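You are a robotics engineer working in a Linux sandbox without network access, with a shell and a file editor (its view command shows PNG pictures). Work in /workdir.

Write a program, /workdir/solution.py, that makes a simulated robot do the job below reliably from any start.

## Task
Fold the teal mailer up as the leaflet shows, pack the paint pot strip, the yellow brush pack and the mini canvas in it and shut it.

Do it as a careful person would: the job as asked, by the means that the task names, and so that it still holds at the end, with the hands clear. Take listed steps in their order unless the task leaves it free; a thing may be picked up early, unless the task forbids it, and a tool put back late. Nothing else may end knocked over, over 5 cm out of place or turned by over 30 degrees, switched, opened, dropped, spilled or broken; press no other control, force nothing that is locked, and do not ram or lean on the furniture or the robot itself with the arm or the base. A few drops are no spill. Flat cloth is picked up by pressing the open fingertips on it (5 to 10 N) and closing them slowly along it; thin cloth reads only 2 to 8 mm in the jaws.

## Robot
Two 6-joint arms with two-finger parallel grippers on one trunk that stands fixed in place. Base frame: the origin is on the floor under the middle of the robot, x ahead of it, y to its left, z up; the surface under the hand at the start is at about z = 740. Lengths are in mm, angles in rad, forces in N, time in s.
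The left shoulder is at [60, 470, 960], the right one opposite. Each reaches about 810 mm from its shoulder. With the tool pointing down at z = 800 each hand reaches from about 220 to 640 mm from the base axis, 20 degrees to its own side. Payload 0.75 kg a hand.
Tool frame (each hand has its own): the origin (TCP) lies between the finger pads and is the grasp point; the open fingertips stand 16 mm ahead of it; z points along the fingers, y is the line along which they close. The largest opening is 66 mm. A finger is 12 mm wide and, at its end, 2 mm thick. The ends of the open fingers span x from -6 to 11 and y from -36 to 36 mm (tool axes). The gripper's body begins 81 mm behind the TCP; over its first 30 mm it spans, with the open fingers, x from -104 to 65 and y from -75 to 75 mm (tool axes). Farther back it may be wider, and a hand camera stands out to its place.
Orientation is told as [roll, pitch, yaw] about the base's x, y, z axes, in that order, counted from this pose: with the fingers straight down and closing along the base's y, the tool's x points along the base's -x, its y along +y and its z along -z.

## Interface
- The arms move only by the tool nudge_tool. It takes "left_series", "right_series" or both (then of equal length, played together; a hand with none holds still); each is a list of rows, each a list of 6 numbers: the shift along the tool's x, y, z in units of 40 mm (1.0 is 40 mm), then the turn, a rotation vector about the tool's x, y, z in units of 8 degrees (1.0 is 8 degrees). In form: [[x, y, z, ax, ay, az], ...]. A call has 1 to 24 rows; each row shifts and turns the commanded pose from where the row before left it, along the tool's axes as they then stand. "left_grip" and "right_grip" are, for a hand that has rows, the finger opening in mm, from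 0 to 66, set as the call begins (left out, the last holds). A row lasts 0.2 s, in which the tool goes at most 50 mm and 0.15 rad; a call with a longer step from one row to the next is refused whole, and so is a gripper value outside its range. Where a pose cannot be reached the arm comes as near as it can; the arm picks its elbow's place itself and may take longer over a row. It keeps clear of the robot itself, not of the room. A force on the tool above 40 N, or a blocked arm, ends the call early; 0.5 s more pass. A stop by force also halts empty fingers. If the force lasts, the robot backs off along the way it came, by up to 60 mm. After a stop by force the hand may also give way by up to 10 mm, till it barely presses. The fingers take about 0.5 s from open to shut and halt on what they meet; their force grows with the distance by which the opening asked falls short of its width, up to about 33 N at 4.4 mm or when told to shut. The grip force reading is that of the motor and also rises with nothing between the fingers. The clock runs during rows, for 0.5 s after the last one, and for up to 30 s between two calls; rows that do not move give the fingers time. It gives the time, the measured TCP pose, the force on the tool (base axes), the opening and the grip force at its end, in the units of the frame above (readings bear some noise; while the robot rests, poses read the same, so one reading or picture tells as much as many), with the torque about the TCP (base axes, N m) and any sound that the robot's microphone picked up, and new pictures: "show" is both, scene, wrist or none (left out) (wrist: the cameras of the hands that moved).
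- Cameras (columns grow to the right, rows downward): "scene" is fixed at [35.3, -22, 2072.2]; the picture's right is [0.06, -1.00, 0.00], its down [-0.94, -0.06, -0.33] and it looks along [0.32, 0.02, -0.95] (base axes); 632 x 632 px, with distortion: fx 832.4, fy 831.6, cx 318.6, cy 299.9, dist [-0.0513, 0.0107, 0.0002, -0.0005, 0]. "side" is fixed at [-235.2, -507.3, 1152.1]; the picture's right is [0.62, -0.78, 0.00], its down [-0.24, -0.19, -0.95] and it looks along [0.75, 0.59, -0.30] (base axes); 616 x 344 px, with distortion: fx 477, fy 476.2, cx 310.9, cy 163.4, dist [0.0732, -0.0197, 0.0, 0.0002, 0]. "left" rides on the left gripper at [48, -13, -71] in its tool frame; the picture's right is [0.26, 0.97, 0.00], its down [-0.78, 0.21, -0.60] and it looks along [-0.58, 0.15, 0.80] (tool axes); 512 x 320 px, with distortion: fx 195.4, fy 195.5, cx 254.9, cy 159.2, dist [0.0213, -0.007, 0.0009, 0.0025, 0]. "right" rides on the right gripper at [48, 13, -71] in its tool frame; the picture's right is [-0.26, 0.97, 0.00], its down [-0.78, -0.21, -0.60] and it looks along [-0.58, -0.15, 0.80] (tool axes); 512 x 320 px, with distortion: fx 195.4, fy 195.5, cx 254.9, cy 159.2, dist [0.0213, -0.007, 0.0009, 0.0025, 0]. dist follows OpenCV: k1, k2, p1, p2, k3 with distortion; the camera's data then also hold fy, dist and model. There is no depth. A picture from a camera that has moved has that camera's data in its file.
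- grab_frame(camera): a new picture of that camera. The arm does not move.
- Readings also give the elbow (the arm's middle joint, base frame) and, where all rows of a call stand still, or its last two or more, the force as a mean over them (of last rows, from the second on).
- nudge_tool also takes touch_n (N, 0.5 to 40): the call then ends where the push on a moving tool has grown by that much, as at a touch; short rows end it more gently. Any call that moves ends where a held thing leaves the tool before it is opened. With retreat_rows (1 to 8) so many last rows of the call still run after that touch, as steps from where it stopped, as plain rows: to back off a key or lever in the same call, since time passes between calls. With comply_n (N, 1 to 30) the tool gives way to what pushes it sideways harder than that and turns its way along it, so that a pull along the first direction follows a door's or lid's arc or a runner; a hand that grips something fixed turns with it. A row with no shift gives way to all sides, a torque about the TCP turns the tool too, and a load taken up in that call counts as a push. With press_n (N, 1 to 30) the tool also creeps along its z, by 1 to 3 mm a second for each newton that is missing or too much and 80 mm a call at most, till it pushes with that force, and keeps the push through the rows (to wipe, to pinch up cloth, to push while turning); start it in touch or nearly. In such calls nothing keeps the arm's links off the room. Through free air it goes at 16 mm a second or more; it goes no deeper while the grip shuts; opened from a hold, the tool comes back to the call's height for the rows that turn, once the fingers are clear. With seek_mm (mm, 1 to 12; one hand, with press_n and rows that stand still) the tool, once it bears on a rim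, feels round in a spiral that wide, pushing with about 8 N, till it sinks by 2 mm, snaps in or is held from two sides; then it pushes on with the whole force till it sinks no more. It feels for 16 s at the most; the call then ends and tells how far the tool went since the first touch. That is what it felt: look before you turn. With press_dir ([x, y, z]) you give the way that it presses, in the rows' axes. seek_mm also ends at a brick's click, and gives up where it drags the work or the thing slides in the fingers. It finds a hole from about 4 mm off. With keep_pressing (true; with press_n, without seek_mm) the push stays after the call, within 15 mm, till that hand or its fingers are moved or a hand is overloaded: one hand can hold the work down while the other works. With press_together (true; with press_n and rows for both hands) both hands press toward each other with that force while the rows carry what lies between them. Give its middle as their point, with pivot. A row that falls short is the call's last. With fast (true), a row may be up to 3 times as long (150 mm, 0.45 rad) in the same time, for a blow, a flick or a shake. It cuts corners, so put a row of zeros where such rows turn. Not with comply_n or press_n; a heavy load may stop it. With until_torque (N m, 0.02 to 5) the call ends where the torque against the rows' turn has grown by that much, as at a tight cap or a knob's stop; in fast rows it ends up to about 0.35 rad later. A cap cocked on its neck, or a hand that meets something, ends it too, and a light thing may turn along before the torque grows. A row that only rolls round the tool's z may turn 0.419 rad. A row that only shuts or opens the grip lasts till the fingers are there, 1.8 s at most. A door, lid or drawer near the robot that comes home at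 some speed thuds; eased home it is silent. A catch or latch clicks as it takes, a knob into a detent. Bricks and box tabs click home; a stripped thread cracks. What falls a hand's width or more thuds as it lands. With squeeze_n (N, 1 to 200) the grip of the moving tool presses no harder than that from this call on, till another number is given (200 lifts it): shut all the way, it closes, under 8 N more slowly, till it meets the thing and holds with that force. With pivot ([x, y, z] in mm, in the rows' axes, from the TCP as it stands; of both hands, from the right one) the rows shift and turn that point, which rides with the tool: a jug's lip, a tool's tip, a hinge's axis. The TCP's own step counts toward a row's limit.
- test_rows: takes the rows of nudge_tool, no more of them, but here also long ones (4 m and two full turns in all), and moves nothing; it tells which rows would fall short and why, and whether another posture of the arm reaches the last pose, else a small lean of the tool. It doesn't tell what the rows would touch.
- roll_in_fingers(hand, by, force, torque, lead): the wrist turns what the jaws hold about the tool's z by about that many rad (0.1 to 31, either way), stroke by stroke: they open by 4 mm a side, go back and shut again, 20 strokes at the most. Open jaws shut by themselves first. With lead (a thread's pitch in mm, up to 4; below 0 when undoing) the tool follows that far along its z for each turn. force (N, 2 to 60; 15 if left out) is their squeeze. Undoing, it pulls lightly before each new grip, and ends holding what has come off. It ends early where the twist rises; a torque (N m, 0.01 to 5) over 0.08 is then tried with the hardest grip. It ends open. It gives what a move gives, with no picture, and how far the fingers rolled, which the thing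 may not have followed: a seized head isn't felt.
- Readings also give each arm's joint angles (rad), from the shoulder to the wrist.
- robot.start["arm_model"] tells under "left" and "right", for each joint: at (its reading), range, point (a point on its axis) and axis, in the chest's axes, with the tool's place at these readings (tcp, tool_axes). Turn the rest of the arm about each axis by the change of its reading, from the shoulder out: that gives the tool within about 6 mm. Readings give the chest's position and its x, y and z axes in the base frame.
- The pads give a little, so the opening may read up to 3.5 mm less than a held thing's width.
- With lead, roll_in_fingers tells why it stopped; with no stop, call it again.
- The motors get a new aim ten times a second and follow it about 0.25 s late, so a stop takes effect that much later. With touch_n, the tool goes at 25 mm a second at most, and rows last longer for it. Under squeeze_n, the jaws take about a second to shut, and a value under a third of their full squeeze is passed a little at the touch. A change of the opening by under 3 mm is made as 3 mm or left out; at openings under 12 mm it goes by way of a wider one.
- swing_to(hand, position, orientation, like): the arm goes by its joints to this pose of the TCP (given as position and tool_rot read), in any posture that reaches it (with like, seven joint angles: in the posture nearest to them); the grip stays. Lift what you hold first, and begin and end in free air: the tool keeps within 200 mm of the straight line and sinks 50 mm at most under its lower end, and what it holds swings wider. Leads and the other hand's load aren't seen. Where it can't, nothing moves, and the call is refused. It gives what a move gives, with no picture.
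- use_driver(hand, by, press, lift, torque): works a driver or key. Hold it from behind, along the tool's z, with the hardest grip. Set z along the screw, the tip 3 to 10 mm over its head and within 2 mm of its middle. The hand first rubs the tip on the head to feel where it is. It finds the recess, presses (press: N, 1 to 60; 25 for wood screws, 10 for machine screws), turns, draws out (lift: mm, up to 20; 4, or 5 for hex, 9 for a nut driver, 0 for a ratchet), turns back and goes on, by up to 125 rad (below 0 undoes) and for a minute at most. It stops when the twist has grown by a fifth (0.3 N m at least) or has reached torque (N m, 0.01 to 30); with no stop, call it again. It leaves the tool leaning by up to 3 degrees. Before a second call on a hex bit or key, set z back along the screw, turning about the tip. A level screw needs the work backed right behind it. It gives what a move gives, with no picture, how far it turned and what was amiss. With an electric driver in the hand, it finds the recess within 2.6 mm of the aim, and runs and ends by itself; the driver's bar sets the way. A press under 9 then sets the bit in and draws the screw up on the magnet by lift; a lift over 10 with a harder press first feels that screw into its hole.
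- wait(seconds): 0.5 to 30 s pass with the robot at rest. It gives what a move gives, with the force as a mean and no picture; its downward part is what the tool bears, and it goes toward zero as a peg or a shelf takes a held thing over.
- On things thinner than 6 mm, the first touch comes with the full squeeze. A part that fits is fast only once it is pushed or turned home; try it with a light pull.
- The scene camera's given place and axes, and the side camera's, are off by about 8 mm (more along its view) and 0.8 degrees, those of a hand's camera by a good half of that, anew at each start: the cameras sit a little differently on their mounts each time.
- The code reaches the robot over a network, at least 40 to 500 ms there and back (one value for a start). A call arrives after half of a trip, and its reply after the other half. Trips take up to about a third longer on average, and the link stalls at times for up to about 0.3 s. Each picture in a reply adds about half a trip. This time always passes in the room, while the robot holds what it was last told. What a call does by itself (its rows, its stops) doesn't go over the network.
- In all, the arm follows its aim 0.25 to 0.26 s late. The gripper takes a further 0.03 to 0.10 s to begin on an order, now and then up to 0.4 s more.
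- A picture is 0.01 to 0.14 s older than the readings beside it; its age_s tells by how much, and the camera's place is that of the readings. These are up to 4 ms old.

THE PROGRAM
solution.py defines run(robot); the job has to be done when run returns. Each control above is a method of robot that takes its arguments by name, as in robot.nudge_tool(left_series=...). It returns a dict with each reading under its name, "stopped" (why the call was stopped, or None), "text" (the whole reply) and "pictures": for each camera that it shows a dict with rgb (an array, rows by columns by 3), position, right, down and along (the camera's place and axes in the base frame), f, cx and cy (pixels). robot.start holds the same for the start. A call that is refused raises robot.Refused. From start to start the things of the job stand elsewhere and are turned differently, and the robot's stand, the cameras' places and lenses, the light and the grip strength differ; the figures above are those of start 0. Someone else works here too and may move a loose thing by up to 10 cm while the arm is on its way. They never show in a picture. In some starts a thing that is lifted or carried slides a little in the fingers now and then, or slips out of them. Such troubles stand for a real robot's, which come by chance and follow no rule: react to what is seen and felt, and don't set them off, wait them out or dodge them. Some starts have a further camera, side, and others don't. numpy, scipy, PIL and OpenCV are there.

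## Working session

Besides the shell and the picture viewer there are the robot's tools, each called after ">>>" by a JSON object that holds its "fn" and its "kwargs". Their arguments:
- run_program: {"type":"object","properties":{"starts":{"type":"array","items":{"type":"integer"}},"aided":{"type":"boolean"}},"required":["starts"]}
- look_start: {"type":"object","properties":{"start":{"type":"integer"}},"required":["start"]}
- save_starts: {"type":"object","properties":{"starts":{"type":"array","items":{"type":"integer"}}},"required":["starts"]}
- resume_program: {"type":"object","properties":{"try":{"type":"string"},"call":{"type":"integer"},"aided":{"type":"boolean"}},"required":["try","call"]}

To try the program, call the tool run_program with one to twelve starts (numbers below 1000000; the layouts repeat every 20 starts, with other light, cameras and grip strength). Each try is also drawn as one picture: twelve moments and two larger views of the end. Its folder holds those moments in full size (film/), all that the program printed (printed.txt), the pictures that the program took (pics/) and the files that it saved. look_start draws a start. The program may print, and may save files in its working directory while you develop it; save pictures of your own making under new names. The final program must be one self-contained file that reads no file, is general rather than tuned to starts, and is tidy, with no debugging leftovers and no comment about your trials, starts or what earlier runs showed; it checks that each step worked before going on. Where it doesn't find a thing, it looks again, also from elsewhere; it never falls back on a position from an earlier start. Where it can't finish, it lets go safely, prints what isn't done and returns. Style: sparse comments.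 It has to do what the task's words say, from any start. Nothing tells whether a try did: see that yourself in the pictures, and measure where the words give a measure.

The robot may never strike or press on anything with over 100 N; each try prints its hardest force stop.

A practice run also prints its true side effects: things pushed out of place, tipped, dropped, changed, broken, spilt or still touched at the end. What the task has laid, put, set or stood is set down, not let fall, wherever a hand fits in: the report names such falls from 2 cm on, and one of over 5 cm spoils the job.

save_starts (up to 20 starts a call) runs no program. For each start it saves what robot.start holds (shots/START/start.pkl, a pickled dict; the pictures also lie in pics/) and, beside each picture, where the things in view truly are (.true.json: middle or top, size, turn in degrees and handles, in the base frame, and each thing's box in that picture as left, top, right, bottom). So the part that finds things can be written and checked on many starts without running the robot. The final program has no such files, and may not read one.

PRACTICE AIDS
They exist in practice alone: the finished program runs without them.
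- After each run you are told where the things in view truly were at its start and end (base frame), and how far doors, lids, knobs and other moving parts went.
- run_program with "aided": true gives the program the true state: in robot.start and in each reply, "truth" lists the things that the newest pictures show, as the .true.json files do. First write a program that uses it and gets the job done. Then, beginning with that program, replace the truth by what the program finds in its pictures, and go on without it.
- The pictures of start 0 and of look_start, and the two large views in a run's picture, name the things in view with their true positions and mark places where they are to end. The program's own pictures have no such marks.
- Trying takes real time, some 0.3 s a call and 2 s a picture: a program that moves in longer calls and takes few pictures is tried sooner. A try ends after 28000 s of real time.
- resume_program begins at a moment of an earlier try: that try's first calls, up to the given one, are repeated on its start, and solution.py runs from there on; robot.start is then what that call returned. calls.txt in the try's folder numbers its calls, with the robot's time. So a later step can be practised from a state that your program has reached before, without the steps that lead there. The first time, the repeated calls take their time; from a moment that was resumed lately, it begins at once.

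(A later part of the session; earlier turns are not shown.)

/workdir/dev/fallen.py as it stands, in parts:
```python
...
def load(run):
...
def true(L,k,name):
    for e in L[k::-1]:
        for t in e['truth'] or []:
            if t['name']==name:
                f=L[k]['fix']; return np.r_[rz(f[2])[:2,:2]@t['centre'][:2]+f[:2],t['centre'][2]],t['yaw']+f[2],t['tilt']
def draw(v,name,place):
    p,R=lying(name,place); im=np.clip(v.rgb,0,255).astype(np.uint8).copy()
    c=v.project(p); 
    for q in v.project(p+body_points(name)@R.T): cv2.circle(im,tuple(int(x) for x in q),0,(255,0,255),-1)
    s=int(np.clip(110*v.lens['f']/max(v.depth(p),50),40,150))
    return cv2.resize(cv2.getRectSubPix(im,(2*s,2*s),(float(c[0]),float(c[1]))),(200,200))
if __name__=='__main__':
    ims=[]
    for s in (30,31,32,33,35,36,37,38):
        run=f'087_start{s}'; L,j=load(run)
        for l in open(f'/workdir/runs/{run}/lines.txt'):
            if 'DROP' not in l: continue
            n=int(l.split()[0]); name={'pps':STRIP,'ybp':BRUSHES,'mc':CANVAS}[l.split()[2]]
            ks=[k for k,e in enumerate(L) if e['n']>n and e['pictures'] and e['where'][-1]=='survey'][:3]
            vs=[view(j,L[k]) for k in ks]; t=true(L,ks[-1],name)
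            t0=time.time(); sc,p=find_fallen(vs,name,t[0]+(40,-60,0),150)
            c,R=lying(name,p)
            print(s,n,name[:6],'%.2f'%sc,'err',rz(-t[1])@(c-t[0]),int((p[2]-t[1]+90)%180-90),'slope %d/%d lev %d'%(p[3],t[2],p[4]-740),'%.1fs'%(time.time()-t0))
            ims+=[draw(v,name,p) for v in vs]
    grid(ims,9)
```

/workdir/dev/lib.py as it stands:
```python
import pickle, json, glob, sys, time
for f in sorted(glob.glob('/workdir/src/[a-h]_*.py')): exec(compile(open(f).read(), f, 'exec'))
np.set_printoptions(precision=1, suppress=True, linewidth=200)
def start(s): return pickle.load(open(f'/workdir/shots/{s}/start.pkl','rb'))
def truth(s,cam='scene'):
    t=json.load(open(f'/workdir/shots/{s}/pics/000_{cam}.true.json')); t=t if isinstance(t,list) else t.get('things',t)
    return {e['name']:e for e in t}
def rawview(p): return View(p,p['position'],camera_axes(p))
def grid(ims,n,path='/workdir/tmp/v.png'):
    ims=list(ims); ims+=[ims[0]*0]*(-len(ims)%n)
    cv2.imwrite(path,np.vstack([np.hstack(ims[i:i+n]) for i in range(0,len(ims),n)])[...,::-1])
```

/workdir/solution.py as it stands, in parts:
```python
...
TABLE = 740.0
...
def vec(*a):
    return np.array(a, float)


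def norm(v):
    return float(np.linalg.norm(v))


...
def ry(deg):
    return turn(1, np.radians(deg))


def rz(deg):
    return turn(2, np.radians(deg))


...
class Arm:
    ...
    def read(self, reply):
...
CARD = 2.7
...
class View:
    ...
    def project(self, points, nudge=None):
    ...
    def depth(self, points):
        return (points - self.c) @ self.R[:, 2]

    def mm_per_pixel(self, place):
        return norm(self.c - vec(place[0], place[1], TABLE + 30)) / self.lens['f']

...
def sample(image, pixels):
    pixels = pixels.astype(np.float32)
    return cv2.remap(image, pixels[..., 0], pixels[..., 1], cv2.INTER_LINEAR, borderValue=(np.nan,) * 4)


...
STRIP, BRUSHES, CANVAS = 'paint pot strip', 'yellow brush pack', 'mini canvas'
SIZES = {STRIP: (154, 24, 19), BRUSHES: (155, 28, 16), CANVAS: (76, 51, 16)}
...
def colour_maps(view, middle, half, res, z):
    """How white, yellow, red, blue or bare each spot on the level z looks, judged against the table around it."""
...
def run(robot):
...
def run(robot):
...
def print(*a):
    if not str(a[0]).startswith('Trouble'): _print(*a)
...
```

```bash
cd /workdir; cat > dev/sum2 <<'E'
#!/bin/bash
cd /workdir; for r in "$@"; do echo "== $r"; sed -n '/> packing/,$p' runs/$r/lines.txt | grep -E "DROP|[0-9] packing|[0-9] locate |[0-9] spot |TROUBLE|STOP|HALT|FINISH" | grep -v "test drop" | sed "s/  */ /g; s/\[ /[/g; s/\.\([] ]\)/\1/g; s/ \[(.*//; s/packing/pk/" | cut -c1-125; done
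E
chmod +x dev/sum2; dev/sum2 088_start30
```

```text
== 088_start30
 414 locate pps [452 450 180 0 740] err [1 -1] 0 z1 tilt 0 sc 0.00 1
 417 spot pps [451 449 180 0 740] err [2 -0] 0 z1 tilt 0 sc 0.00
 419 spot pps [451 449 179 0 740] err [2 -0] 0 z1 tilt 0 sc 0.00
432 DROP pps 0 lies [-12 -3] yaw 0 z 15.0 tilt 90 
443 pk paint pot [419 5 0] err[0 1 0] item [-12 -3] yaw 0 z15 tilt 90
446 locate pps [404 4 89 9 741] err [3 3] 0 z8 tilt 90 sc 0.59 3
 451 spot pps [410 2 89 0 741] err [1 -2] 0 z-2 tilt 90 sc 0.85
466 DROP pps 130 lies [-32 -187] yaw -10 z 12.0 tilt 90 
477 pk paint pot [420 6 0] err[0 1 -1] item [-33 -188] yaw -10 z12 tilt 90
480 locate pps [384 -178 77 0 741] err [3 4] -2 z0 tilt 90 sc 0.55 3
 485 spot pps [383 -180 75 9 741] err [1 4] -4 z11 tilt 90 sc 0.68
 509 spot pps [447 11 82 9 741] err [1 -0] -8 z8 tilt 90 sc 0.80
516 pk paint pot [419 7 0] err[0 1 0] item [27 4] yaw 0 z15 tilt 90
521 locate ybp [495 -441 7 0 740] err [8 -10] 7 z3 tilt 0 sc 0.80 5
 525 spot ybp [504 -450 0 0 740] err [-1 -1] 0 z3 tilt 0 sc 0.80
 530 spot ybp [505 -450 0 0 740] err [-2 -1] 0 z3 tilt 0 sc 0.80
546 DROP ybp 0 lies [-25 -4] yaw 0 z 11.0 tilt 0 
557 pk yellow bru [419 7 0] err[1 1 0] item [-24 -4] yaw 0 z11 tilt 0
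560 locate ybp [387 -1 277 21 741] err [4 -8] 7 z27 tilt 0 sc 0.59 3
 565 spot ybp [395 11 270 -0 741] err [-7 -0] 0 z1 tilt 0 sc 0.77
 572 spot ybp [390 9 269 -6 741] err [-6 -5] 0 z9 tilt 0 sc 0.78
588 DROP ybp 115 lies [-22 -156] yaw -2 z 44.0 tilt 28 
599 pk yellow bru [409 6 2] err[1 1 0] item [-17 -154] yaw -4 z44 tilt 28
602 locate ybp [399 -143 266 -0 741] err [-6 2] -1 z-31 tilt 28 sc 0.55 3
 608 spot ybp [399 -150 260 -14 741] err [1 2] -7 z-14 tilt 28 sc 0.83
 626 spot ybp [393 10 92 0 741] err [-2 0] 0 z1 tilt 0 sc 0.77
634 pk yellow bru [404 5 2] err[0 1 0] item [-12 3] yaw 0 z11 tilt 0
639 locate mc [318 -451 0 0 740] err [2 -1] 0 z0 tilt 0 sc 0.77 5
 644 spot mc [319 -451 0 0 740] err [1 -1] 0 z0 tilt 0 sc 0.77
 649 spot mc [319 -451 0 0 740] err [1 -1] 0 z0 tilt 0 sc 0.77
665 DROP mc 50 lies [-22 -78] yaw -5 z 53.0 tilt 49 
676 pk mini canva [404 6 2] err[0 1 0] item [-22 -78] yaw -5 z53 tilt 49
679 locate mc [362 -76 175 81 741] err [5 -23] 88 z-13 tilt 49 sc 0.40 3
 687 spot mc [382 -77 200 -70 741] err [4 -3] -65 z-14 tilt 49 sc 0.68
 694 spot mc [376 -103 269 79 741] err [31 -7] 2 z-13 tilt 49 sc 0.86
 702 spot mc [380 28 270 -0 741] err [-100 -12] 3 z-43 tilt 49 sc 0.38
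 708 spot mc [398 -56 248 -84 741] err [-18 12] -18 z-13 tilt 49 sc 0.94
 708 TROUBLE the mini canvas does not lie still
719 pk mini canva [404 6 2] err[0 1 -1] item [-22 -78] yaw -5 z53 tilt 49
722 locate mc [366 -76 161 81 741] err [4 -19] 74 z-13 tilt 49 sc 0.40 3
 728 spot mc [378 -71 200 -71 741] err [-1 -7] -66 z-14 tilt 49 sc 0.65
 734 spot mc [372 -106 269 77 741] err [34 -11] 2 z-13 tilt 49 sc 0.82
 740 TROUBLE the mini canvas is not where it was
751 pk mini canva [404 6 2] err[0 1 0] item [-22 -78] yaw -5 z53 tilt 49
769 locate mc [748 260 21 0 740] err [-355 341] -65 z-45 tilt 49 sc 0.38 18
 774 spot mc [762 230 23 0 740] err [-326 357] -63 z-45 tilt 49 sc 0.38
 774 TROUBLE the mini canvas is out of reach
785 pk mini canva [404 6 2] err[0 0 0] item [-22 -78] yaw -5 z53 tilt 49
 803 TROUBLE the mini canvas is not to be seen
814 pk mini canva [404 6 2] err[0 1 0] item [-22 -78] yaw -5 z53 tilt 49
817 locate mc [651 178 249 66 741] err [-267 249] -17 z-14 tilt 49 sc 0.47 3
 823 spot mc [656 173 187 -56 741] err [-224 294] -87 z-17 tilt 49 sc 0.99
 832 spot mc [642 255 117 0 741] err [-307 287] 22 z-43 tilt 49 sc 0.25
 839 spot mc [655 159 41 -62 741] err [-210 292] -53 z-15 tilt 49 sc 0.75
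 845 spot mc [649 172 20 74 741] err [-217 292] -75 z-13 tilt 49 sc 0.97
 845 TROUBLE the mini canvas does not lie still
856 pk mini canva [387 8 9] err[1 0 0] item [-21 -77] yaw -3 z53 tilt 49
856 HALT pk the mini canvas did not work
```

```bash
cd /workdir; cp old/solution_086.py solution.py; cat > src/b_3fallen.py <<'E'


SURE_FALLEN = {STRIP: 0.2, BRUSHES: 0.4, CANVAS: 0.45}
CUBE = np.array(list(itertools.product((-0.5, 0.5), repeat=3)))


def bulk(name):
    """An item's size, whichever face it lies on."""
    length, width, height = SIZES[name]
    return vec(length, width, height) if name == CANVAS else vec(length, *[(width + height) / 2] * 2)


def colour_marks(name):
    """Blocks of an item that show a colour: the colour, the block's middle and size, and its weight."""
    if name != STRIP:
        return [('white' if name == CANVAS else 'yellow', np.zeros(3), bulk(name), 1.0)]
    pots = [(colour, vec(u, 0, 0), vec(18, 18, 18), 0.25) for colour, u in (('yellow', -39), ('red', -13), ('blue', 13))]
    return [('white', np.zeros(3), bulk(name), 0.6)] + pots


def lying(name, place):
    """Middle and axes of an item whose lower end rests on the level of its place."""
    x, y, yaw, slope, level = place
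    R = rz(yaw) @ ry(slope)
    return vec(x, y, level + np.abs(R[2]) @ bulk(name) / 2), R


class ColourSpace:
    """The colours that several views show along their rays."""
    LEVEL, HALF, RES = TABLE + 20, 340, 2.0

    def __init__(self, views, middle):
        self.middle = middle
        weights = vec(*[1 / view.mm_per_pixel(middle) for view in views])
        self.views = [(view.c, colour_maps(view, middle, self.HALF, self.RES, self.LEVEL), weight)
                      for view, weight in zip(views, weights / weights.sum())]

    def pixels(self, eye, points):
        spots = eye + (points - eye) * (self.LEVEL - eye[2]) / (points[..., 2:] - eye[2])
        return ((spots - self.middle)[..., 1::-1] + self.HALF) / self.RES

    def at(self, colour, points):
        flat = points.reshape(len(points), -1, 3)
        return sum(weight * np.nan_to_num(sample(maps[colour], self.pixels(eye, flat)))
                   for eye, maps, weight in self.views).reshape(points.shape[:-1])

    def covered(self, colour, corners):
        """Area of a block's silhouettes, and how much of it shows the colour."""
        total = np.zeros(2)
        for eye, maps, weight in self.views:
            mask = np.zeros(maps[colour].shape, np.uint8)
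            cv2.fillConvexPoly(mask, cv2.convexHull(np.int32(self.pixels(eye, corners) * 16)), 1, shift=4)
            area = cv2.countNonZero(mask)
            total += weight * area * self.RES ** 2 * vec(1, cv2.mean(maps[colour], mask)[0])
        return total


def likely_places(space, name, reach, res=5, rim=18):
    """For each way that an item may rest, where it fits best."""
    n, marks = int(reach / res), colour_marks(name)
    cells = space.middle + res * np.mgrid[-n - rim:n + rim + 1, -n - rim:n + rim + 1, :25].transpose(1, 2, 3, 0)
    showing = {colour: space.at(colour, cells) for colour, *_ in marks}
    filling = [middle + list(itertools.product(*[np.linspace(5 - s / 2, s / 2 - 5, int(s / 15) + 1) for s in size]))
               for _, middle, size, _ in marks]
    rests = [(0, 20)] + [(slope, CARD) for slope in range(0, 80 if name == CANVAS else 40, 12)]
    for yaw, (slope, level) in itertools.product(range(0, 360, 8), rests):
        p, R = lying(name, (0, 0, yaw, slope, level))
        match = sum(weight / len(points) * showing[colour][i:i + 2 * n + 1, j:j + 2 * n + 1, k]
                    for (colour, _, _, weight), points in zip(marks, filling)
                    for i, j, k in np.int32(np.round((p + points @ R.T) / res)) + (rim, rim, 0))
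        cell = np.unravel_index(match.argmax(), match.shape)
        yield vec(*(space.middle[:2] + (vec(*cell) - n) * res), yaw, slope, TABLE + level)


def find_fallen(views, name, near, reach):
    """Score and place of an item that may lie on any face or lean on something."""
    space = ColourSpace(views, vec(*near[:2], TABLE))

    def cover(place):
        p, R = lying(name, place)
        return sum(weight / size[0] / size[1] * space.covered(colour, p + (middle + CUBE * size) @ R.T)
                   for colour, middle, size, weight in colour_marks(name))

    def misfit(place):
        return cover(place) @ (SURE_FALLEN[name], -1) + 0.001 * abs(place[4] - TABLE - 1)

    fits = [minimize(misfit, place, method='Nelder-Mead',
                     options={'initial_simplex': place + np.eye(6, 5) * 7, 'xatol': 0.5, 'fatol': 2e-3})
            for place in sorted(likely_places(space, name, reach), key=misfit)[:4]]
    place = min(fits, key=lambda fit: fit.fun).x
    area, coloured = cover(place)
    place[3] *= abs(place[3]) > 10
    place[4] = place[4] if place[4] > TABLE + 9 else TABLE + CARD / 2
    return coloured / area, place
E
python3 - <<'E'
s=open('/workdir/dev/fallen.py').read()
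s=s[:s.index('def draw')]+'''def draw(v,name,place):
    p,R=lying(name,place); im=np.clip(v.rgb,0,255).astype(np.uint8).copy()
    c=v.project(p)
    cv2.polylines(im,[cv2.convexHull(np.int32(v.project(p+(CUBE*bulk(name))@R.T)))],True,(255,0,255),1)
    s=int(np.clip(100*v.lens['f']/max(v.depth(p),50),40,150))
    return cv2.resize(cv2.getRectSubPix(im,(2*s,2*s),(float(c[0]),float(c[1]))),(200,200))
NAMES={'pps':STRIP,'ybp':BRUSHES,'mc':CANVAS}
def cases(run):
    L,j=load(run); idx={e['n']:k for k,e in enumerate(L)}
    for l in open(f'/workdir/runs/{run}/lines.txt'):
        w=l.split()
        if len(w)<3 or w[1] not in('spot','locate'): continue
        k=idx[int(w[0])]; name=NAMES[w[2]]
        if w[1]=='spot':
            ks=[i for i in range(k-3,k+1) if L[i]['pictures'] and L[i]['where'][-1]=='spot']
            if len(ks)!=2 or ks[1]-ks[0]!=2 or ks[1]==k: continue
        else:
            ks=[k-2,k-1,k]
            if w[-1]!='3': continue
        yield w[0],w[1],name,[view(j,L[i]) for i in ks],true(L,ks[-1],name)
def one(run):
    out=[]
    for n,kind,name,vs,t in cases(run):
        t0=time.time(); sc,p=find_fallen(vs,name,t[0]+((40,-60,0) if kind=='locate' else (8,-8,0)),170 if kind=='locate' else 132)
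        c,R=lying(name,p); e=rz(-t[1])@(c-t[0]); dy=int((p[2]-t[1]+90)%180-90)
        bad=norm(e*(0.7,1,0.6))>(7 if kind=='spot' else 20) or abs(dy)>(7 if kind=='spot' else 20)
        out.append((bad,'%s %s %s %s %.2f err %s %d slope %d/%d lev %d %.1fs'%(run[-2:],n,kind,name[:6],sc,np.round(e).astype(int),dy,p[3],t[2],p[4]-740,time.time()-t0),[draw(v,name,p) for v in vs[:2]],kind,name,sc))
    return out
if __name__=='__main__':
    from multiprocessing import Pool
    every='-a' in sys.argv
    R=sum(Pool(2).map(one,[a for a in sys.argv[1:] if a[0]!='-']),[])
    for r in R:
        if r[0] or every: print('!' if r[0] else ' ',r[1])
    for kind in('locate','spot'):
        for name in SIZES:
            X=[r for r in R if r[3:5]==(kind,name)]
            if X: print(kind,name,len(X),'bad',sum(r[0] for r in X),'good scores',np.sort([round(r[5]*100) for r in X if not r[0]])[:5])
    ims=sum([r[2] for r in R if r[0] or every],[])[:50]
    if ims: grid(ims,10)
'''
open('/workdir/dev/fallen.py','w').write(s)
E
python3 dev/fallen.py 088_start30 -a
```

```text
  30 446 locate paint  0.25 err [ 0  1 -3] 0 slope 0/90 lev 1 0.8s
  30 451 spot paint  0.47 err [ 3 -2 -3] 0 slope 0/90 lev 1 0.5s
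  30 480 locate paint  0.23 err [0 2 0] -2 slope 0/90 lev 1 0.8s
  30 485 spot paint  0.41 err [1 1 0] 0 slope 0/90 lev 1 0.5s
  30 509 spot paint  0.44 err [ 2 -4 -3] 0 slope 0/90 lev 1 0.5s
  30 560 locate yellow 0.45 err [ 0 -2  1] 0 slope 0/0 lev 1 0.3s
  30 565 spot yellow 0.63 err [-2  0  1] 0 slope 0/0 lev 1 0.2s
  30 572 spot yellow 0.67 err [-1  0  1] 0 slope 0/0 lev 1 0.2s
  30 602 locate yellow 0.46 err [ -3  -1 -32] 3 slope 0/28 lev 1 0.3s
  30 608 spot yellow 0.64 err [-3  3 -3] -3 slope 10/28 lev 16 0.2s
  30 626 spot yellow 0.65 err [-3  1  1] -1 slope 0/0 lev 1 0.2s
! 30 679 locate mini c 0.31 err [ -1  -5 -13] -86 slope 69/49 lev 1 0.4s
! 30 687 spot mini c 0.64 err [  1   2 -15] -78 slope 60/49 lev 1 0.3s
! 30 694 spot mini c 0.56 err [  2 -12 -13] 81 slope 69/49 lev 1 0.3s
! 30 702 spot mini c 0.35 err [-87  -3 -27] -7 slope 27/49 lev 1 0.3s
! 30 708 spot mini c 0.68 err [ -9  50 -44] -85 slope 0/49 lev 1 0.3s
! 30 722 locate mini c 0.30 err [ -1  -3 -13] -85 slope 67/49 lev 1 0.4s
! 30 728 spot mini c 0.64 err [  2   0 -14] -79 slope 63/49 lev 1 0.3s
! 30 734 spot mini c 0.61 err [  2 -11 -13] 85 slope 69/49 lev 1 0.3s
! 30 817 locate mini c 0.30 err [ -1  -3 -13] -86 slope 69/49 lev 1 0.4s
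! 30 823 spot mini c 0.00 err [ 15 -30 -22] -39 slope 39/49 lev 1 0.3s
! 30 832 spot mini c 0.33 err [ 111 -172  -33] -46 slope 16/49 lev 1 0.3s
! 30 839 spot mini c 0.28 err [161 138 -34] -6 slope 15/49 lev 1 0.3s
! 30 845 spot mini c 0.00 err [ 97 -87 -24] -42 slope 33/49 lev 1 0.3s
locate paint pot strip 2 bad 0 good scores [23 25]
locate yellow brush pack 2 bad 0 good scores [45 46]
locate mini canvas 3 bad 3 good scores []
spot paint pot strip 3 bad 0 good scores [41 44 47]
spot yellow brush pack 4 bad 0 good scores [63 64 65 67]
spot mini canvas 10 bad 10 good scores []
```

View /workdir/tmp/v.png

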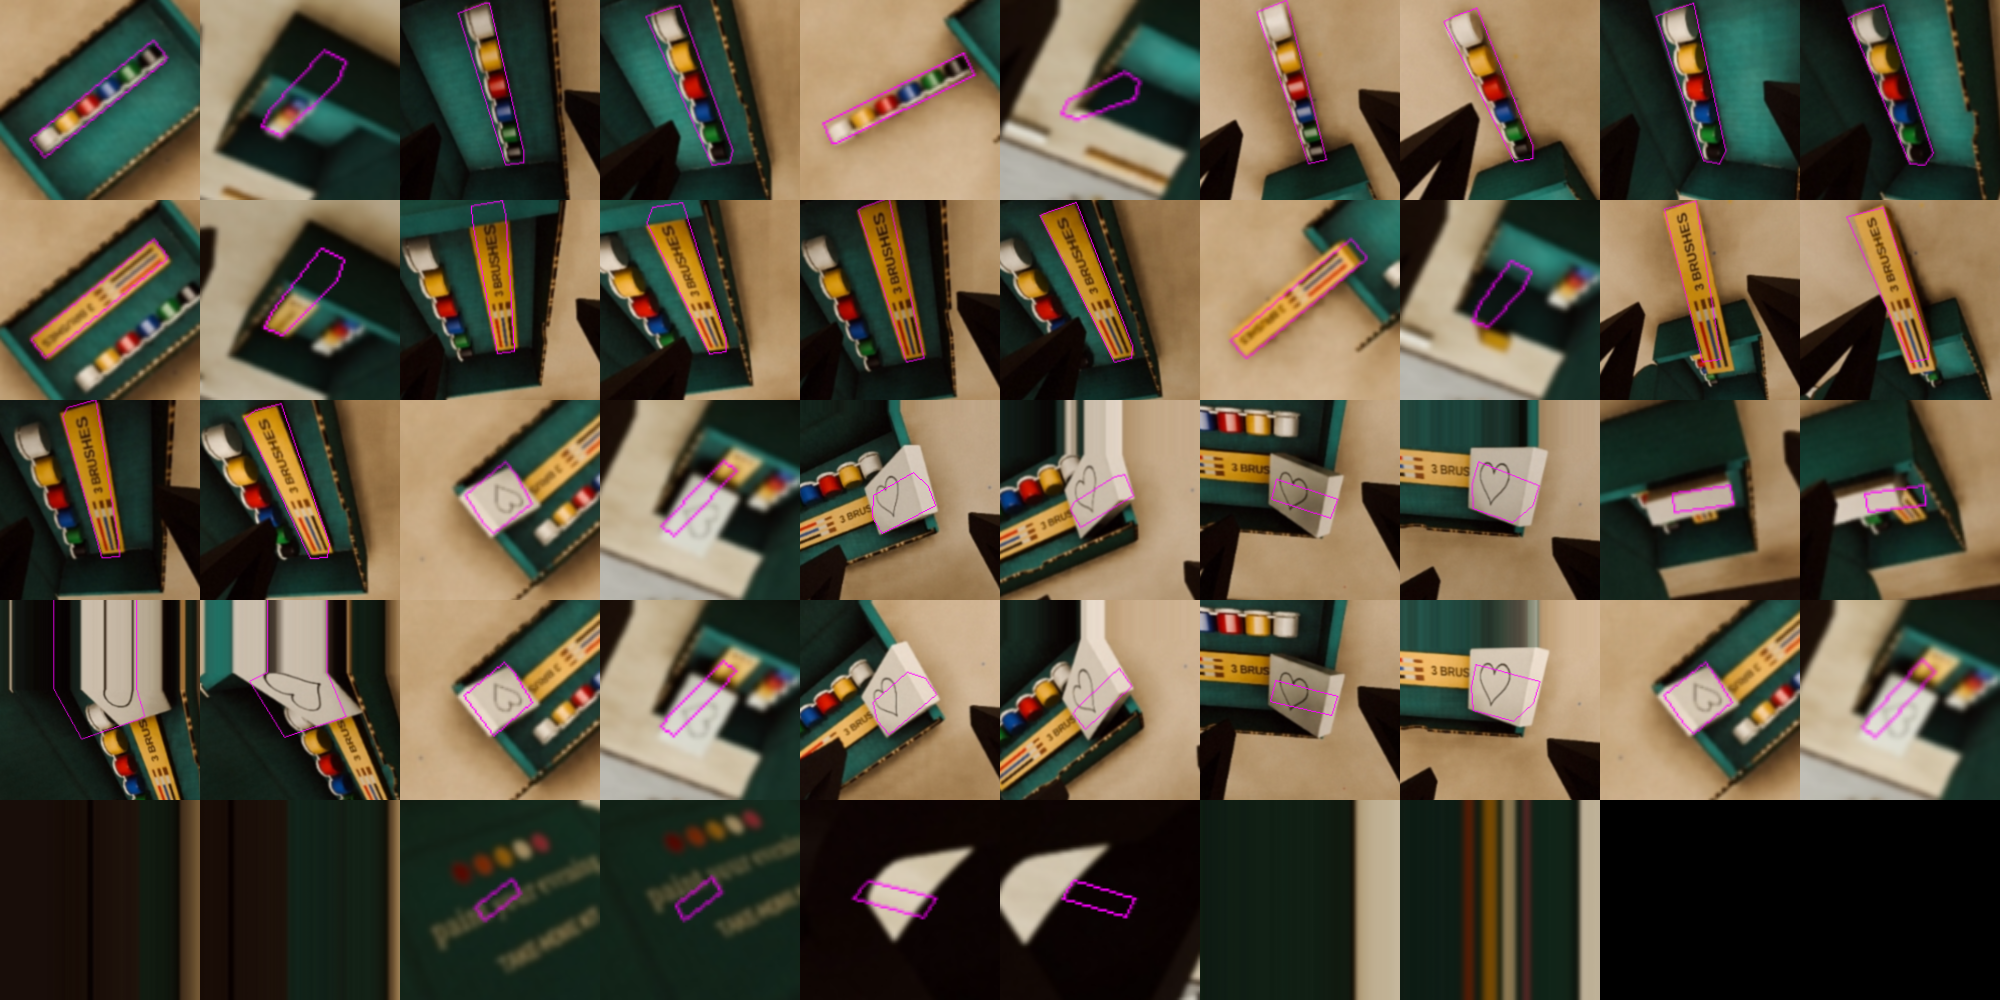

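```bash
cd /workdir; ls; ls src dev old; wc -l src/*.py solution.py; cmp solution.py old/solution_086.py && echo same
```

```text
dev
old
pics
runs
shots
solution.py
src
start0
tmp
dev:
base0.py
base1.py
drop.py
dry.py
dry2.py
e1.py
e2.py
e3.py
e4.py
e5.py
ed.py
fallen.py
hand.py
items.py
items2.py
kin0.py
lib.py
logs.py
mk
mont.py
opt.py
prim.py
scan.py
stages.py
sum
sum2
surveys.py
tr.py
vis0.py
x1.py
x10.py
x11.py
x12.py
x13.py
x14.py
x15.py
x16.py
x17.py
x18.py
x19.py
x2.py
x20.py
x21.py
x22.py
x23.py
x24.py
x25.py
x26.py
x27.py
x28.py
x29.py
x3.py
x30.py
x31.py
x32.py
x33.py
x34.py
x35.py
x4.py
x5.py
x6.py
x7.py
x8.py
x9.py
x_sprung.py

old:
e_fold_direct.py
solution_086.py
src_070
src_077
src_086
src_ctx
src_ctx2

src:
a_core.py
b_0vision.py
b_1mailer.py
b_2items.py
b_3fallen.py
c_job.py
d_hands.py
dbg.py
e_fold.py
f_pack.py
g_lid.py
h_job.py
   357 src/a_core.py
   233 src/b_0vision.py
   102 src/b_1mailer.py
   102 src/b_2items.py
    94 src/b_3fallen.py
   152 src/c_job.py
   127 src/d_hands.py
   158 src/dbg.py
   268 src/e_fold.py
   244 src/f_pack.py
   118 src/g_lid.py
    79 src/h_job.py
  1729 solution.py
  3763 total
same
```

```bash
cd /workdir; cat src/b_3fallen.py; cat src/f_pack.py
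```

```text
SURE_FALLEN = {STRIP: 0.2, BRUSHES: 0.4, CANVAS: 0.45}
CUBE = np.array(list(itertools.product((-0.5, 0.5), repeat=3)))


def bulk(name):
    """An item's size, whichever face it lies on."""
    length, width, height = SIZES[name]
    return vec(length, width, height) if name == CANVAS else vec(length, *[(width + height) / 2] * 2)


def colour_marks(name):
    """Blocks of an item that show a colour: the colour, the block's middle and size, and its weight."""
    if name != STRIP:
        return [('white' if name == CANVAS else 'yellow', np.zeros(3), bulk(name), 1.0)]
    pots = [(colour, vec(u, 0, 0), vec(18, 18, 18), 0.25) for colour, u in (('yellow', -39), ('red', -13), ('blue', 13))]
    return [('white', np.zeros(3), bulk(name), 0.6)] + pots


def lying(name, place):
    """Middle and axes of an item whose lower end rests on the level of its place."""
    x, y, yaw, slope, level = place
    R = rz(yaw) @ ry(slope)
    return vec(x, y, level + np.abs(R[2]) @ bulk(name) / 2), R


class ColourSpace:
    """The colours that several views show along their rays."""
    LEVEL, HALF, RES = TABLE + 20, 340, 2.0

    def __init__(self, views, middle):
        self.middle = middle
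        weights = vec(*[1 / view.mm_per_pixel(middle) for view in views])
        self.views = [(view.c, colour_maps(view, middle, self.HALF, self.RES, self.LEVEL), weight)
                      for view, weight in zip(views, weights / weights.sum())]

    def pixels(self, eye, points):
        spots = eye + (points - eye) * (self.LEVEL - eye[2]) / (points[..., 2:] - eye[2])
        return ((spots - self.middle)[..., 1::-1] + self.HALF) / self.RES

    def at(self, colour, points):
        flat = points.reshape(len(points), -1, 3)
        return sum(weight * np.nan_to_num(sample(maps[colour], self.pixels(eye, flat)))
                   for eye, maps, weight in self.views).reshape(points.shape[:-1])

    def covered(self, colour, corners):
        """Area of a block's silhouettes, and how much of it shows the colour."""
        total = np.zeros(2)
        for eye, maps, weight in self.views:
            mask = np.zeros(maps[colour].shape, np.uint8)
            cv2.fillConvexPoly(mask, cv2.convexHull(np.int32(self.pixels(eye, corners) * 16)), 1, shift=4)
            area = cv2.countNonZero(mask)
            total += weight * area * self.RES ** 2 * vec(1, cv2.mean(maps[colour], mask)[0])
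        return total


def likely_places(space, name, reach, res=5, rim=18):
    """For each way that an item may rest, where it fits best."""
    n, marks = int(reach / res), colour_marks(name)
    cells = space.middle + res * np.mgrid[-n - rim:n + rim + 1, -n - rim:n + rim + 1, :25].transpose(1, 2, 3, 0)
    showing = {colour: space.at(colour, cells) for colour, *_ in marks}
    filling = [middle + list(itertools.product(*[np.linspace(5 - s / 2, s / 2 - 5, int(s / 15) + 1) for s in size]))
               for _, middle, size, _ in marks]
    rests = [(0, 20)] + [(slope, CARD) for slope in range(0, 80 if name == CANVAS else 40, 12)]
    for yaw, (slope, level) in itertools.product(range(0, 360, 8), rests):
        p, R = lying(name, (0, 0, yaw, slope, level))
        match = sum(weight / len(points) * showing[colour][i:i + 2 * n + 1, j:j + 2 * n + 1, k]
                    for (colour, _, _, weight), points in zip(marks, filling)
                    for i, j, k in np.int32(np.round((p + points @ R.T) / res)) + (rim, rim, 0))
        cell = np.unravel_index(match.argmax(), match.shape)
        yield vec(*(space.middle[:2] + (vec(*cell) - n) * res), yaw, slope, TABLE + level)


def find_fallen(views, name, near, reach):
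    """Score and place of an item that may lie on any face or lean on something."""
    space = ColourSpace(views, vec(*near[:2], TABLE))

    def cover(place):
        p, R = lying(name, place)
        return sum(weight / size[0] / size[1] * space.covered(colour, p + (middle + CUBE * size) @ R.T)
                   for colour, middle, size, weight in colour_marks(name))

    def misfit(place):
        return cover(place) @ (SURE_FALLEN[name], -1) + 0.001 * abs(place[4] - TABLE - 1)

    fits = [minimize(misfit, place, method='Nelder-Mead',
                     options={'initial_simplex': place + np.eye(6, 5) * 7, 'xatol': 0.5, 'fatol': 2e-3})
            for place in sorted(likely_places(space, name, reach), key=misfit)[:4]]
    place = min(fits, key=lambda fit: fit.fun).x
    area, coloured = cover(place)
    place[3] *= abs(place[3]) > 10
    place[4] = place[4] if place[4] > TABLE + 9 else TABLE + CARD / 2
    return coloured / area, place


BEDS = {STRIP: (24, CARD), BRUSHES: (-12, CARD), CANVAS: (5, CARD + 17)}
LOOKOUTS = [(300, 380, 0), (480, 380, 0), (380, 280, 90), (430, 300, -70)]
SIDE_SPOTS = {STRIP: 450, BRUSHES: 500, CANVAS: 320}


def item_outline(name, place):
    corners = np.array([(1, 1), (1, -1), (-1, -1), (-1, 1)]) * SIZES[name][:2] / 2
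    return along_polygon(corners, 5)[0] @ rz(place[2])[:2, :2].T + place[:2]


def in_the_way(name, place):
    x, y = np.abs(item_outline(name, place)).T
    return np.any((y < 340) & (x < 680) | (y < 405) & (x > 330) & (x < 500))


def lean_in_tray(u):
    """The hand leans toward the robot so that its body clears the upright lid."""
    return np.interp(u, [-12, 5, 24], [-7, -16, -26])


def above(grasp):
    """The pose from which the hand's camera sees the whole of an item."""
    return grasp.backed(88).shifted(30 * grasp.R[:, 0])


class Packer(Folder):
    """Finds the items, puts them out of the way and later into the tray.

    An item is upset if it may lie on any face or lean on something, and dropped until it is taken up again.
    """

    def __init__(self, robot):
        super().__init__(robot)
        self.items, self.packed, self.upset, self.dropped = {}, set(), set(), set()
        self.carried = None

    def tray_stands(self):
        return bool(self.angles['back wall'] > 45)

    def in_tray(self, place, margin=0):
        u, v, _ = self.local(vec(*place[:2], 0))
        return self.tray_stands() and bool(abs(u) < 62 + margin and abs(v) < 104 + margin)

    def well_packed(self, name, place):
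        u, v = np.array([self.local(vec(*p, 0))[:2] for p in item_outline(name, place)]).T
        bedded = abs(place[3]) < 28 if name == CANVAS else abs(place[3]) < 10 and abs(u.mean() - BEDS[name][0]) < 13
        return bedded and np.abs(v).max() < 85 and np.abs(u).max() < 52

    def locate(self, name):
        """An item's place, by the scene camera or else by those of the hands."""
        if name in self.upset:
            views = [self.look(camera) for camera in ('scene', 'left', 'right')]
            score, place = find_fallen(views, name, self.items[name], 170)
            if score > SURE_FALLEN[name] / 2:
                return place
        areas = [((480, y), 300, TABLE) for y in (300, -300)]
        areas += [(self.place, 45, TABLE + BEDS[name][1])] * self.tray_stands()
        best = 0, None
        for lookout in [None] + LOOKOUTS:
            if lookout:
                x, y, spin = lookout
                poses = {arm: Pose((x, y * arm.side, 1000), hand(arm, spin=spin)) for arm in self.arms}
                self.move({arm: arm.route(poses[arm]) for arm in self.arms}, step=35, free=True)
            for camera in ('scene', 'left', 'right') if lookout else ('scene',):
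                view = self.look(camera)
                best = max([best] + [find_item(view, name, *area) for area in areas], key=lambda match: match[0])
            if best[0] > SURE[name]:
                break
        if best[0] < SURE[name] / 2:
            self.upset.add(name)
            raise Failed('the %s is not to be seen' % name)
        return best[1]

    def travel(self, arm, pose, **args):
        """Once the lid stands, a longer way leads along a lane at the hand's own side of the tray."""
        def in_lane(pose):
            return pose.shifted(rz(self.place[2])[:, 1] * arm.side * max(0, 300 - arm.side * self.local(pose.p)[1]))

        nearby = norm(pose.p - arm.goal.p) < 80 and norm(logm(arm.goal.R.T @ pose.R)) < 0.6
        lane = [in_lane(arm.goal), in_lane(pose)] if self.tray_stands() and not nearby else []
        return self.reach({arm: arm.route(*lane, pose)}, tolerance=2.5, **args)

    def grasp_at(self, name, place, axes):
        x, y, yaw, slope, level = place
        length, width, _ = SIZES[name]
        R = rz(yaw) @ ry(np.clip(slope, -30, 30)) @ axes
        height = abs(cos_sin(slope)[1]) * length / 2 + 5 + 6 * abs(R[2, 0]) + abs(R[2, 1]) * width / 2
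        return Pose((x, y, level + height), R)

    def crowding(self, opening):
        """A function that tells how deep a hand would reach into the raised panels."""
        filled = lambda rim: np.linspace(rim, rim.mean(0), 7).reshape(-1, 3)
        points = np.concatenate([filled(PANEL_EDGES[name][0]) @ R.T + t for name, (R, t) in folded(self.angles).items()])
        panels = KDTree(on_table(self.place, points[points[:, 2] > 15]))
        middles, radii = map(np.array, zip(*hand_balls(opening)))
        return lambda pose: max(0, np.max(radii - panels.query(pose.p + middles @ pose.R.T)[0]))

    def plan_grasp(self, arm, name, place):
        """Tool axes in the item's frame: as upright as the reach allows, the hand clear of mailer and leaflet."""
        crowding, options = self.crowding(SIZES[name][1] + 13), []
        for flip, along, across in itertools.product((0, 180), range(-36, 37, 4), range(-33, 34, 3)):
            axes = rz(flip) @ tool(along, across)
            grasp = self.grasp_at(name, place, axes)
            farthest = max((grasp.p + grasp.R @ p)[0] for p in ((-106, 0, -116), (0, 75, -97), (0, -75, -97)))
            cost = abs(along) + 4 * abs(across) + 0.3 * max(0, farthest - 600) + 3 * grasp.R[1, 0] * -arm.side
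            cost += 8 * max(crowding(grasp), crowding(above(grasp)))
            options.append((cost, len(options), axes, along, grasp))
        for _, _, axes, along, grasp in sorted(options):
            if arm.reaches(grasp) and arm.reaches(above(grasp)):
                return axes, along
        raise Failed('the %s is out of reach' % name)

    def spot(self, arm, name, place, reach, least=0.25):
        """Looks for an item near a place with the hand's camera, from two sides if it is upset."""
        view, home, score = self.look(arm.name), arm.goal, 0
        if name in self.upset:
            self.move({arm: home.shifted((-50, 0, 10))}, free=True, hold=2)
            score, seen = find_fallen([view, self.look(arm.name)], name, place, reach)
            self.move({arm: home}, free=True)
        if score > SURE_FALLEN[name]:
            score, flat = find_item(view, name, seen, 9, seen[4])
            seen = flat if score > SURE[name] and not seen[3] else seen
        else:
            score, seen = find_item(view, name, place, reach, place[4])
            if score < least:
                self.upset ^= {name}
                raise Failed('the %s is not where it was' % name)
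        flips = round((seen[2] - place[2]) / 180)
        seen[2:4] = seen[2] - 180 * flips, seen[3] * (-1) ** flips
        self.items[name] = seen
        return seen

    def approach(self, name):
        """Brings a hand just over an item. Returns the arm, the grasp and its lean along the item."""
        place = self.items[name] = self.locate(name)
        bedded = self.in_tray(place) and not place[3]
        arm = self.left if (name == STRIP if bedded else place[1] > self.place[1]) else self.right
        width, height = SIZES[name][1:]
        for _ in range(4):
            axes, along = self.plan_grasp(arm, name, place)
            self.travel(arm, above(self.grasp_at(name, place, axes)), grip={arm: 66})
            before, place = place, self.spot(arm, name, place, 132)
            if norm(place - before) > 20:
                continue
            grasp = self.grasp_at(name, place, axes)
            opening = min(66, width + 22) if self.in_tray(place, 60) else 66
            self.reach({arm: grasp.backed(height + 12)}, grip={arm: opening})
            before, place = place, place if name in self.upset else self.spot(arm, name, place, 132, least=0.12)
            if norm(place - before) < 12:
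                return arm, grasp, along
            self.move({arm: above(grasp)}, free=True)
        raise Failed('the %s does not lie still' % name)

    def take(self, arm, name, grasp, along):
        """Picks an item up and returns how it sits in the fingers."""
        place = self.items[name]
        self.dropped.discard(name)
        self.move({arm: arm.goal}, grip={arm: min(66, SIZES[name][1] + (13 if self.in_tray(place, 60) else 20))})
        self.move({arm: grasp}, step=6)
        if arm.pose().p[2] > grasp.p[2] + 5:
            raise Failed('the fingers do not get down around the %s' % name)
        self.move({arm: arm.goal}, grip={arm: 0}, squeeze_n=12 if name == CANVAS else 20, hold=6)
        self.check_held(arm, name)
        seat, self.carried = self.seat_in_fingers(arm, name, along), (arm, name)
        self.move({arm: grasp.backed(90 if self.in_tray(place, 130) else 34)}, step=12, free=True, loosely=0)
        self.check_held(arm, name)
        return seat

    def check_held(self, arm, name):
        if not 11 < arm.width < SIZES[name][1] + 4:
            raise Failed('the %s is not between the fingers' % name)

    def seat_in_fingers(self, arm, name, along):
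        """The print along the top of a held item as the hand's camera sees it, a column for each mm."""
        view, now = self.look(arm.name), arm.pose()
        x, y = np.meshgrid(np.arange(-50.0, 66), np.arange(-5.0, 6))
        top = np.dstack([x, y, np.full_like(x, SIZES[name][2] - 5 - 6 * abs(cos_sin(along)[1]))])
        band = np.nan_to_num(sample(view.rgb, view.project(now.p + top @ tool(along) @ now.R.T)))
        return np.clip(np.gradient(cv2.GaussianBlur(colour_features(band), (0, 0), 1), axis=1), -0.1, 0.1)

    def let_go(self):
        """What is still carried is first lowered till it stands."""
        if self.carried:
            (arm, name), self.carried = self.carried, None
            self.items[name][:2] = arm.pose().p[:2]
            self.upset.add(name)
            self.dropped.add(name)
            with suppress(Failed, self.robot.Refused):
                while arm.width > 11 and TABLE + 7 < arm.pose().p[2] < arm.goal.p[2] + 4:
                    self.move({arm: arm.goal.shifted(-6 * UP)}, step=6)
        super().let_go()

    def set_down(self, arm, name, pose):
        self.move({arm: [pose.backed(8), pose.pushing(-3 * UP)]}, step=7, hold=2, loosely=0)
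        self.move({arm: arm.pose()}, grip={arm: min(66, SIZES[name][1] + 11)}, squeeze_n=200, hold=3)
        self.carried, self.items[name][:2] = None, pose.p[:2]
        self.move({arm: pose.backed(75)}, step=12, free=True)
        self.move({arm: above(pose)}, grip={arm: 66}, free=True, hold=2)

    def put_aside(self, name):
        """Moves an item to a free spot beside the room that the folding needs."""
        arm, grasp, along = self.approach(name)
        self.take(arm, name, grasp, along)
        others = np.concatenate([item_outline(other, place) for other, place in self.items.items() if other != name])
        spots = [vec(x, y * arm.side, yaw, 0, TABLE)
                 for y in (450, 500) for x in range(290, 620, 15) for yaw in (0, 180)]
        for spot in sorted(spots, key=lambda p: abs(p[0] - SIDE_SPOTS[name]) + 3 * abs(p[1])):
            pose = self.grasp_at(name, spot, tool(along))
            gap = np.linalg.norm(item_outline(name, spot)[:, None] - others, axis=2).min()
            if gap > 32 and not in_the_way(name, spot) and arm.reaches(pose) and arm.reaches(above(pose)):
                break
        else:
            raise Failed('there is no room for the %s' % name)
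        self.travel(arm, pose.shifted(30 * UP), step=18, loosely=0)
        self.check_held(arm, name)
        self.set_down(arm, name, pose)
        self.spot(arm, name, spot, 60)

    def lay_in_tray(self, arm, name, along, seat):
        u, level = BEDS[name]
        spin = -90 * arm.side
        bed = vec(*on_table(self.place, vec(u, 0, 0))[:2], self.place[2] + spin, 0, TABLE + level)
        pose = self.grasp_at(name, bed, rz(-spin) @ tool(lean_in_tray(u), 0, spin) @ DOWN @ tool(along))
        self.travel(arm, pose.backed(95), step=18, loosely=0)
        self.check_held(arm, name)
        match = cv2.matchTemplate(self.seat_in_fingers(arm, name, along), seat[:, 20:-20], cv2.TM_CCOEFF_NORMED)
        slid = match.argmax() - 20
        if match.max() > 0.45 and abs(slid) > 5:
            pose = pose.shifted(-slid * (pose.R @ tool(along).T)[:, 0])
        self.reach({arm: pose.backed(70)}, loosely=0)
        self.set_down(arm, name, pose)
        self.spot(arm, name, bed, 60, least=0.2)

    def pack(self, name):
        """An item that has fallen into the tray is also taken up and laid down properly."""
        arm, grasp, along = self.approach(name)
        if name in self.dropped or not self.well_packed(name, self.items[name]):
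            self.lay_in_tray(arm, name, along, self.take(arm, name, grasp, along))
        else:
            self.move({arm: grasp.backed(90)}, free=True)
        (self.packed if self.well_packed(name, self.items[name]) else self.upset).add(name)
        self.travel(arm, self.ready(arm))
```

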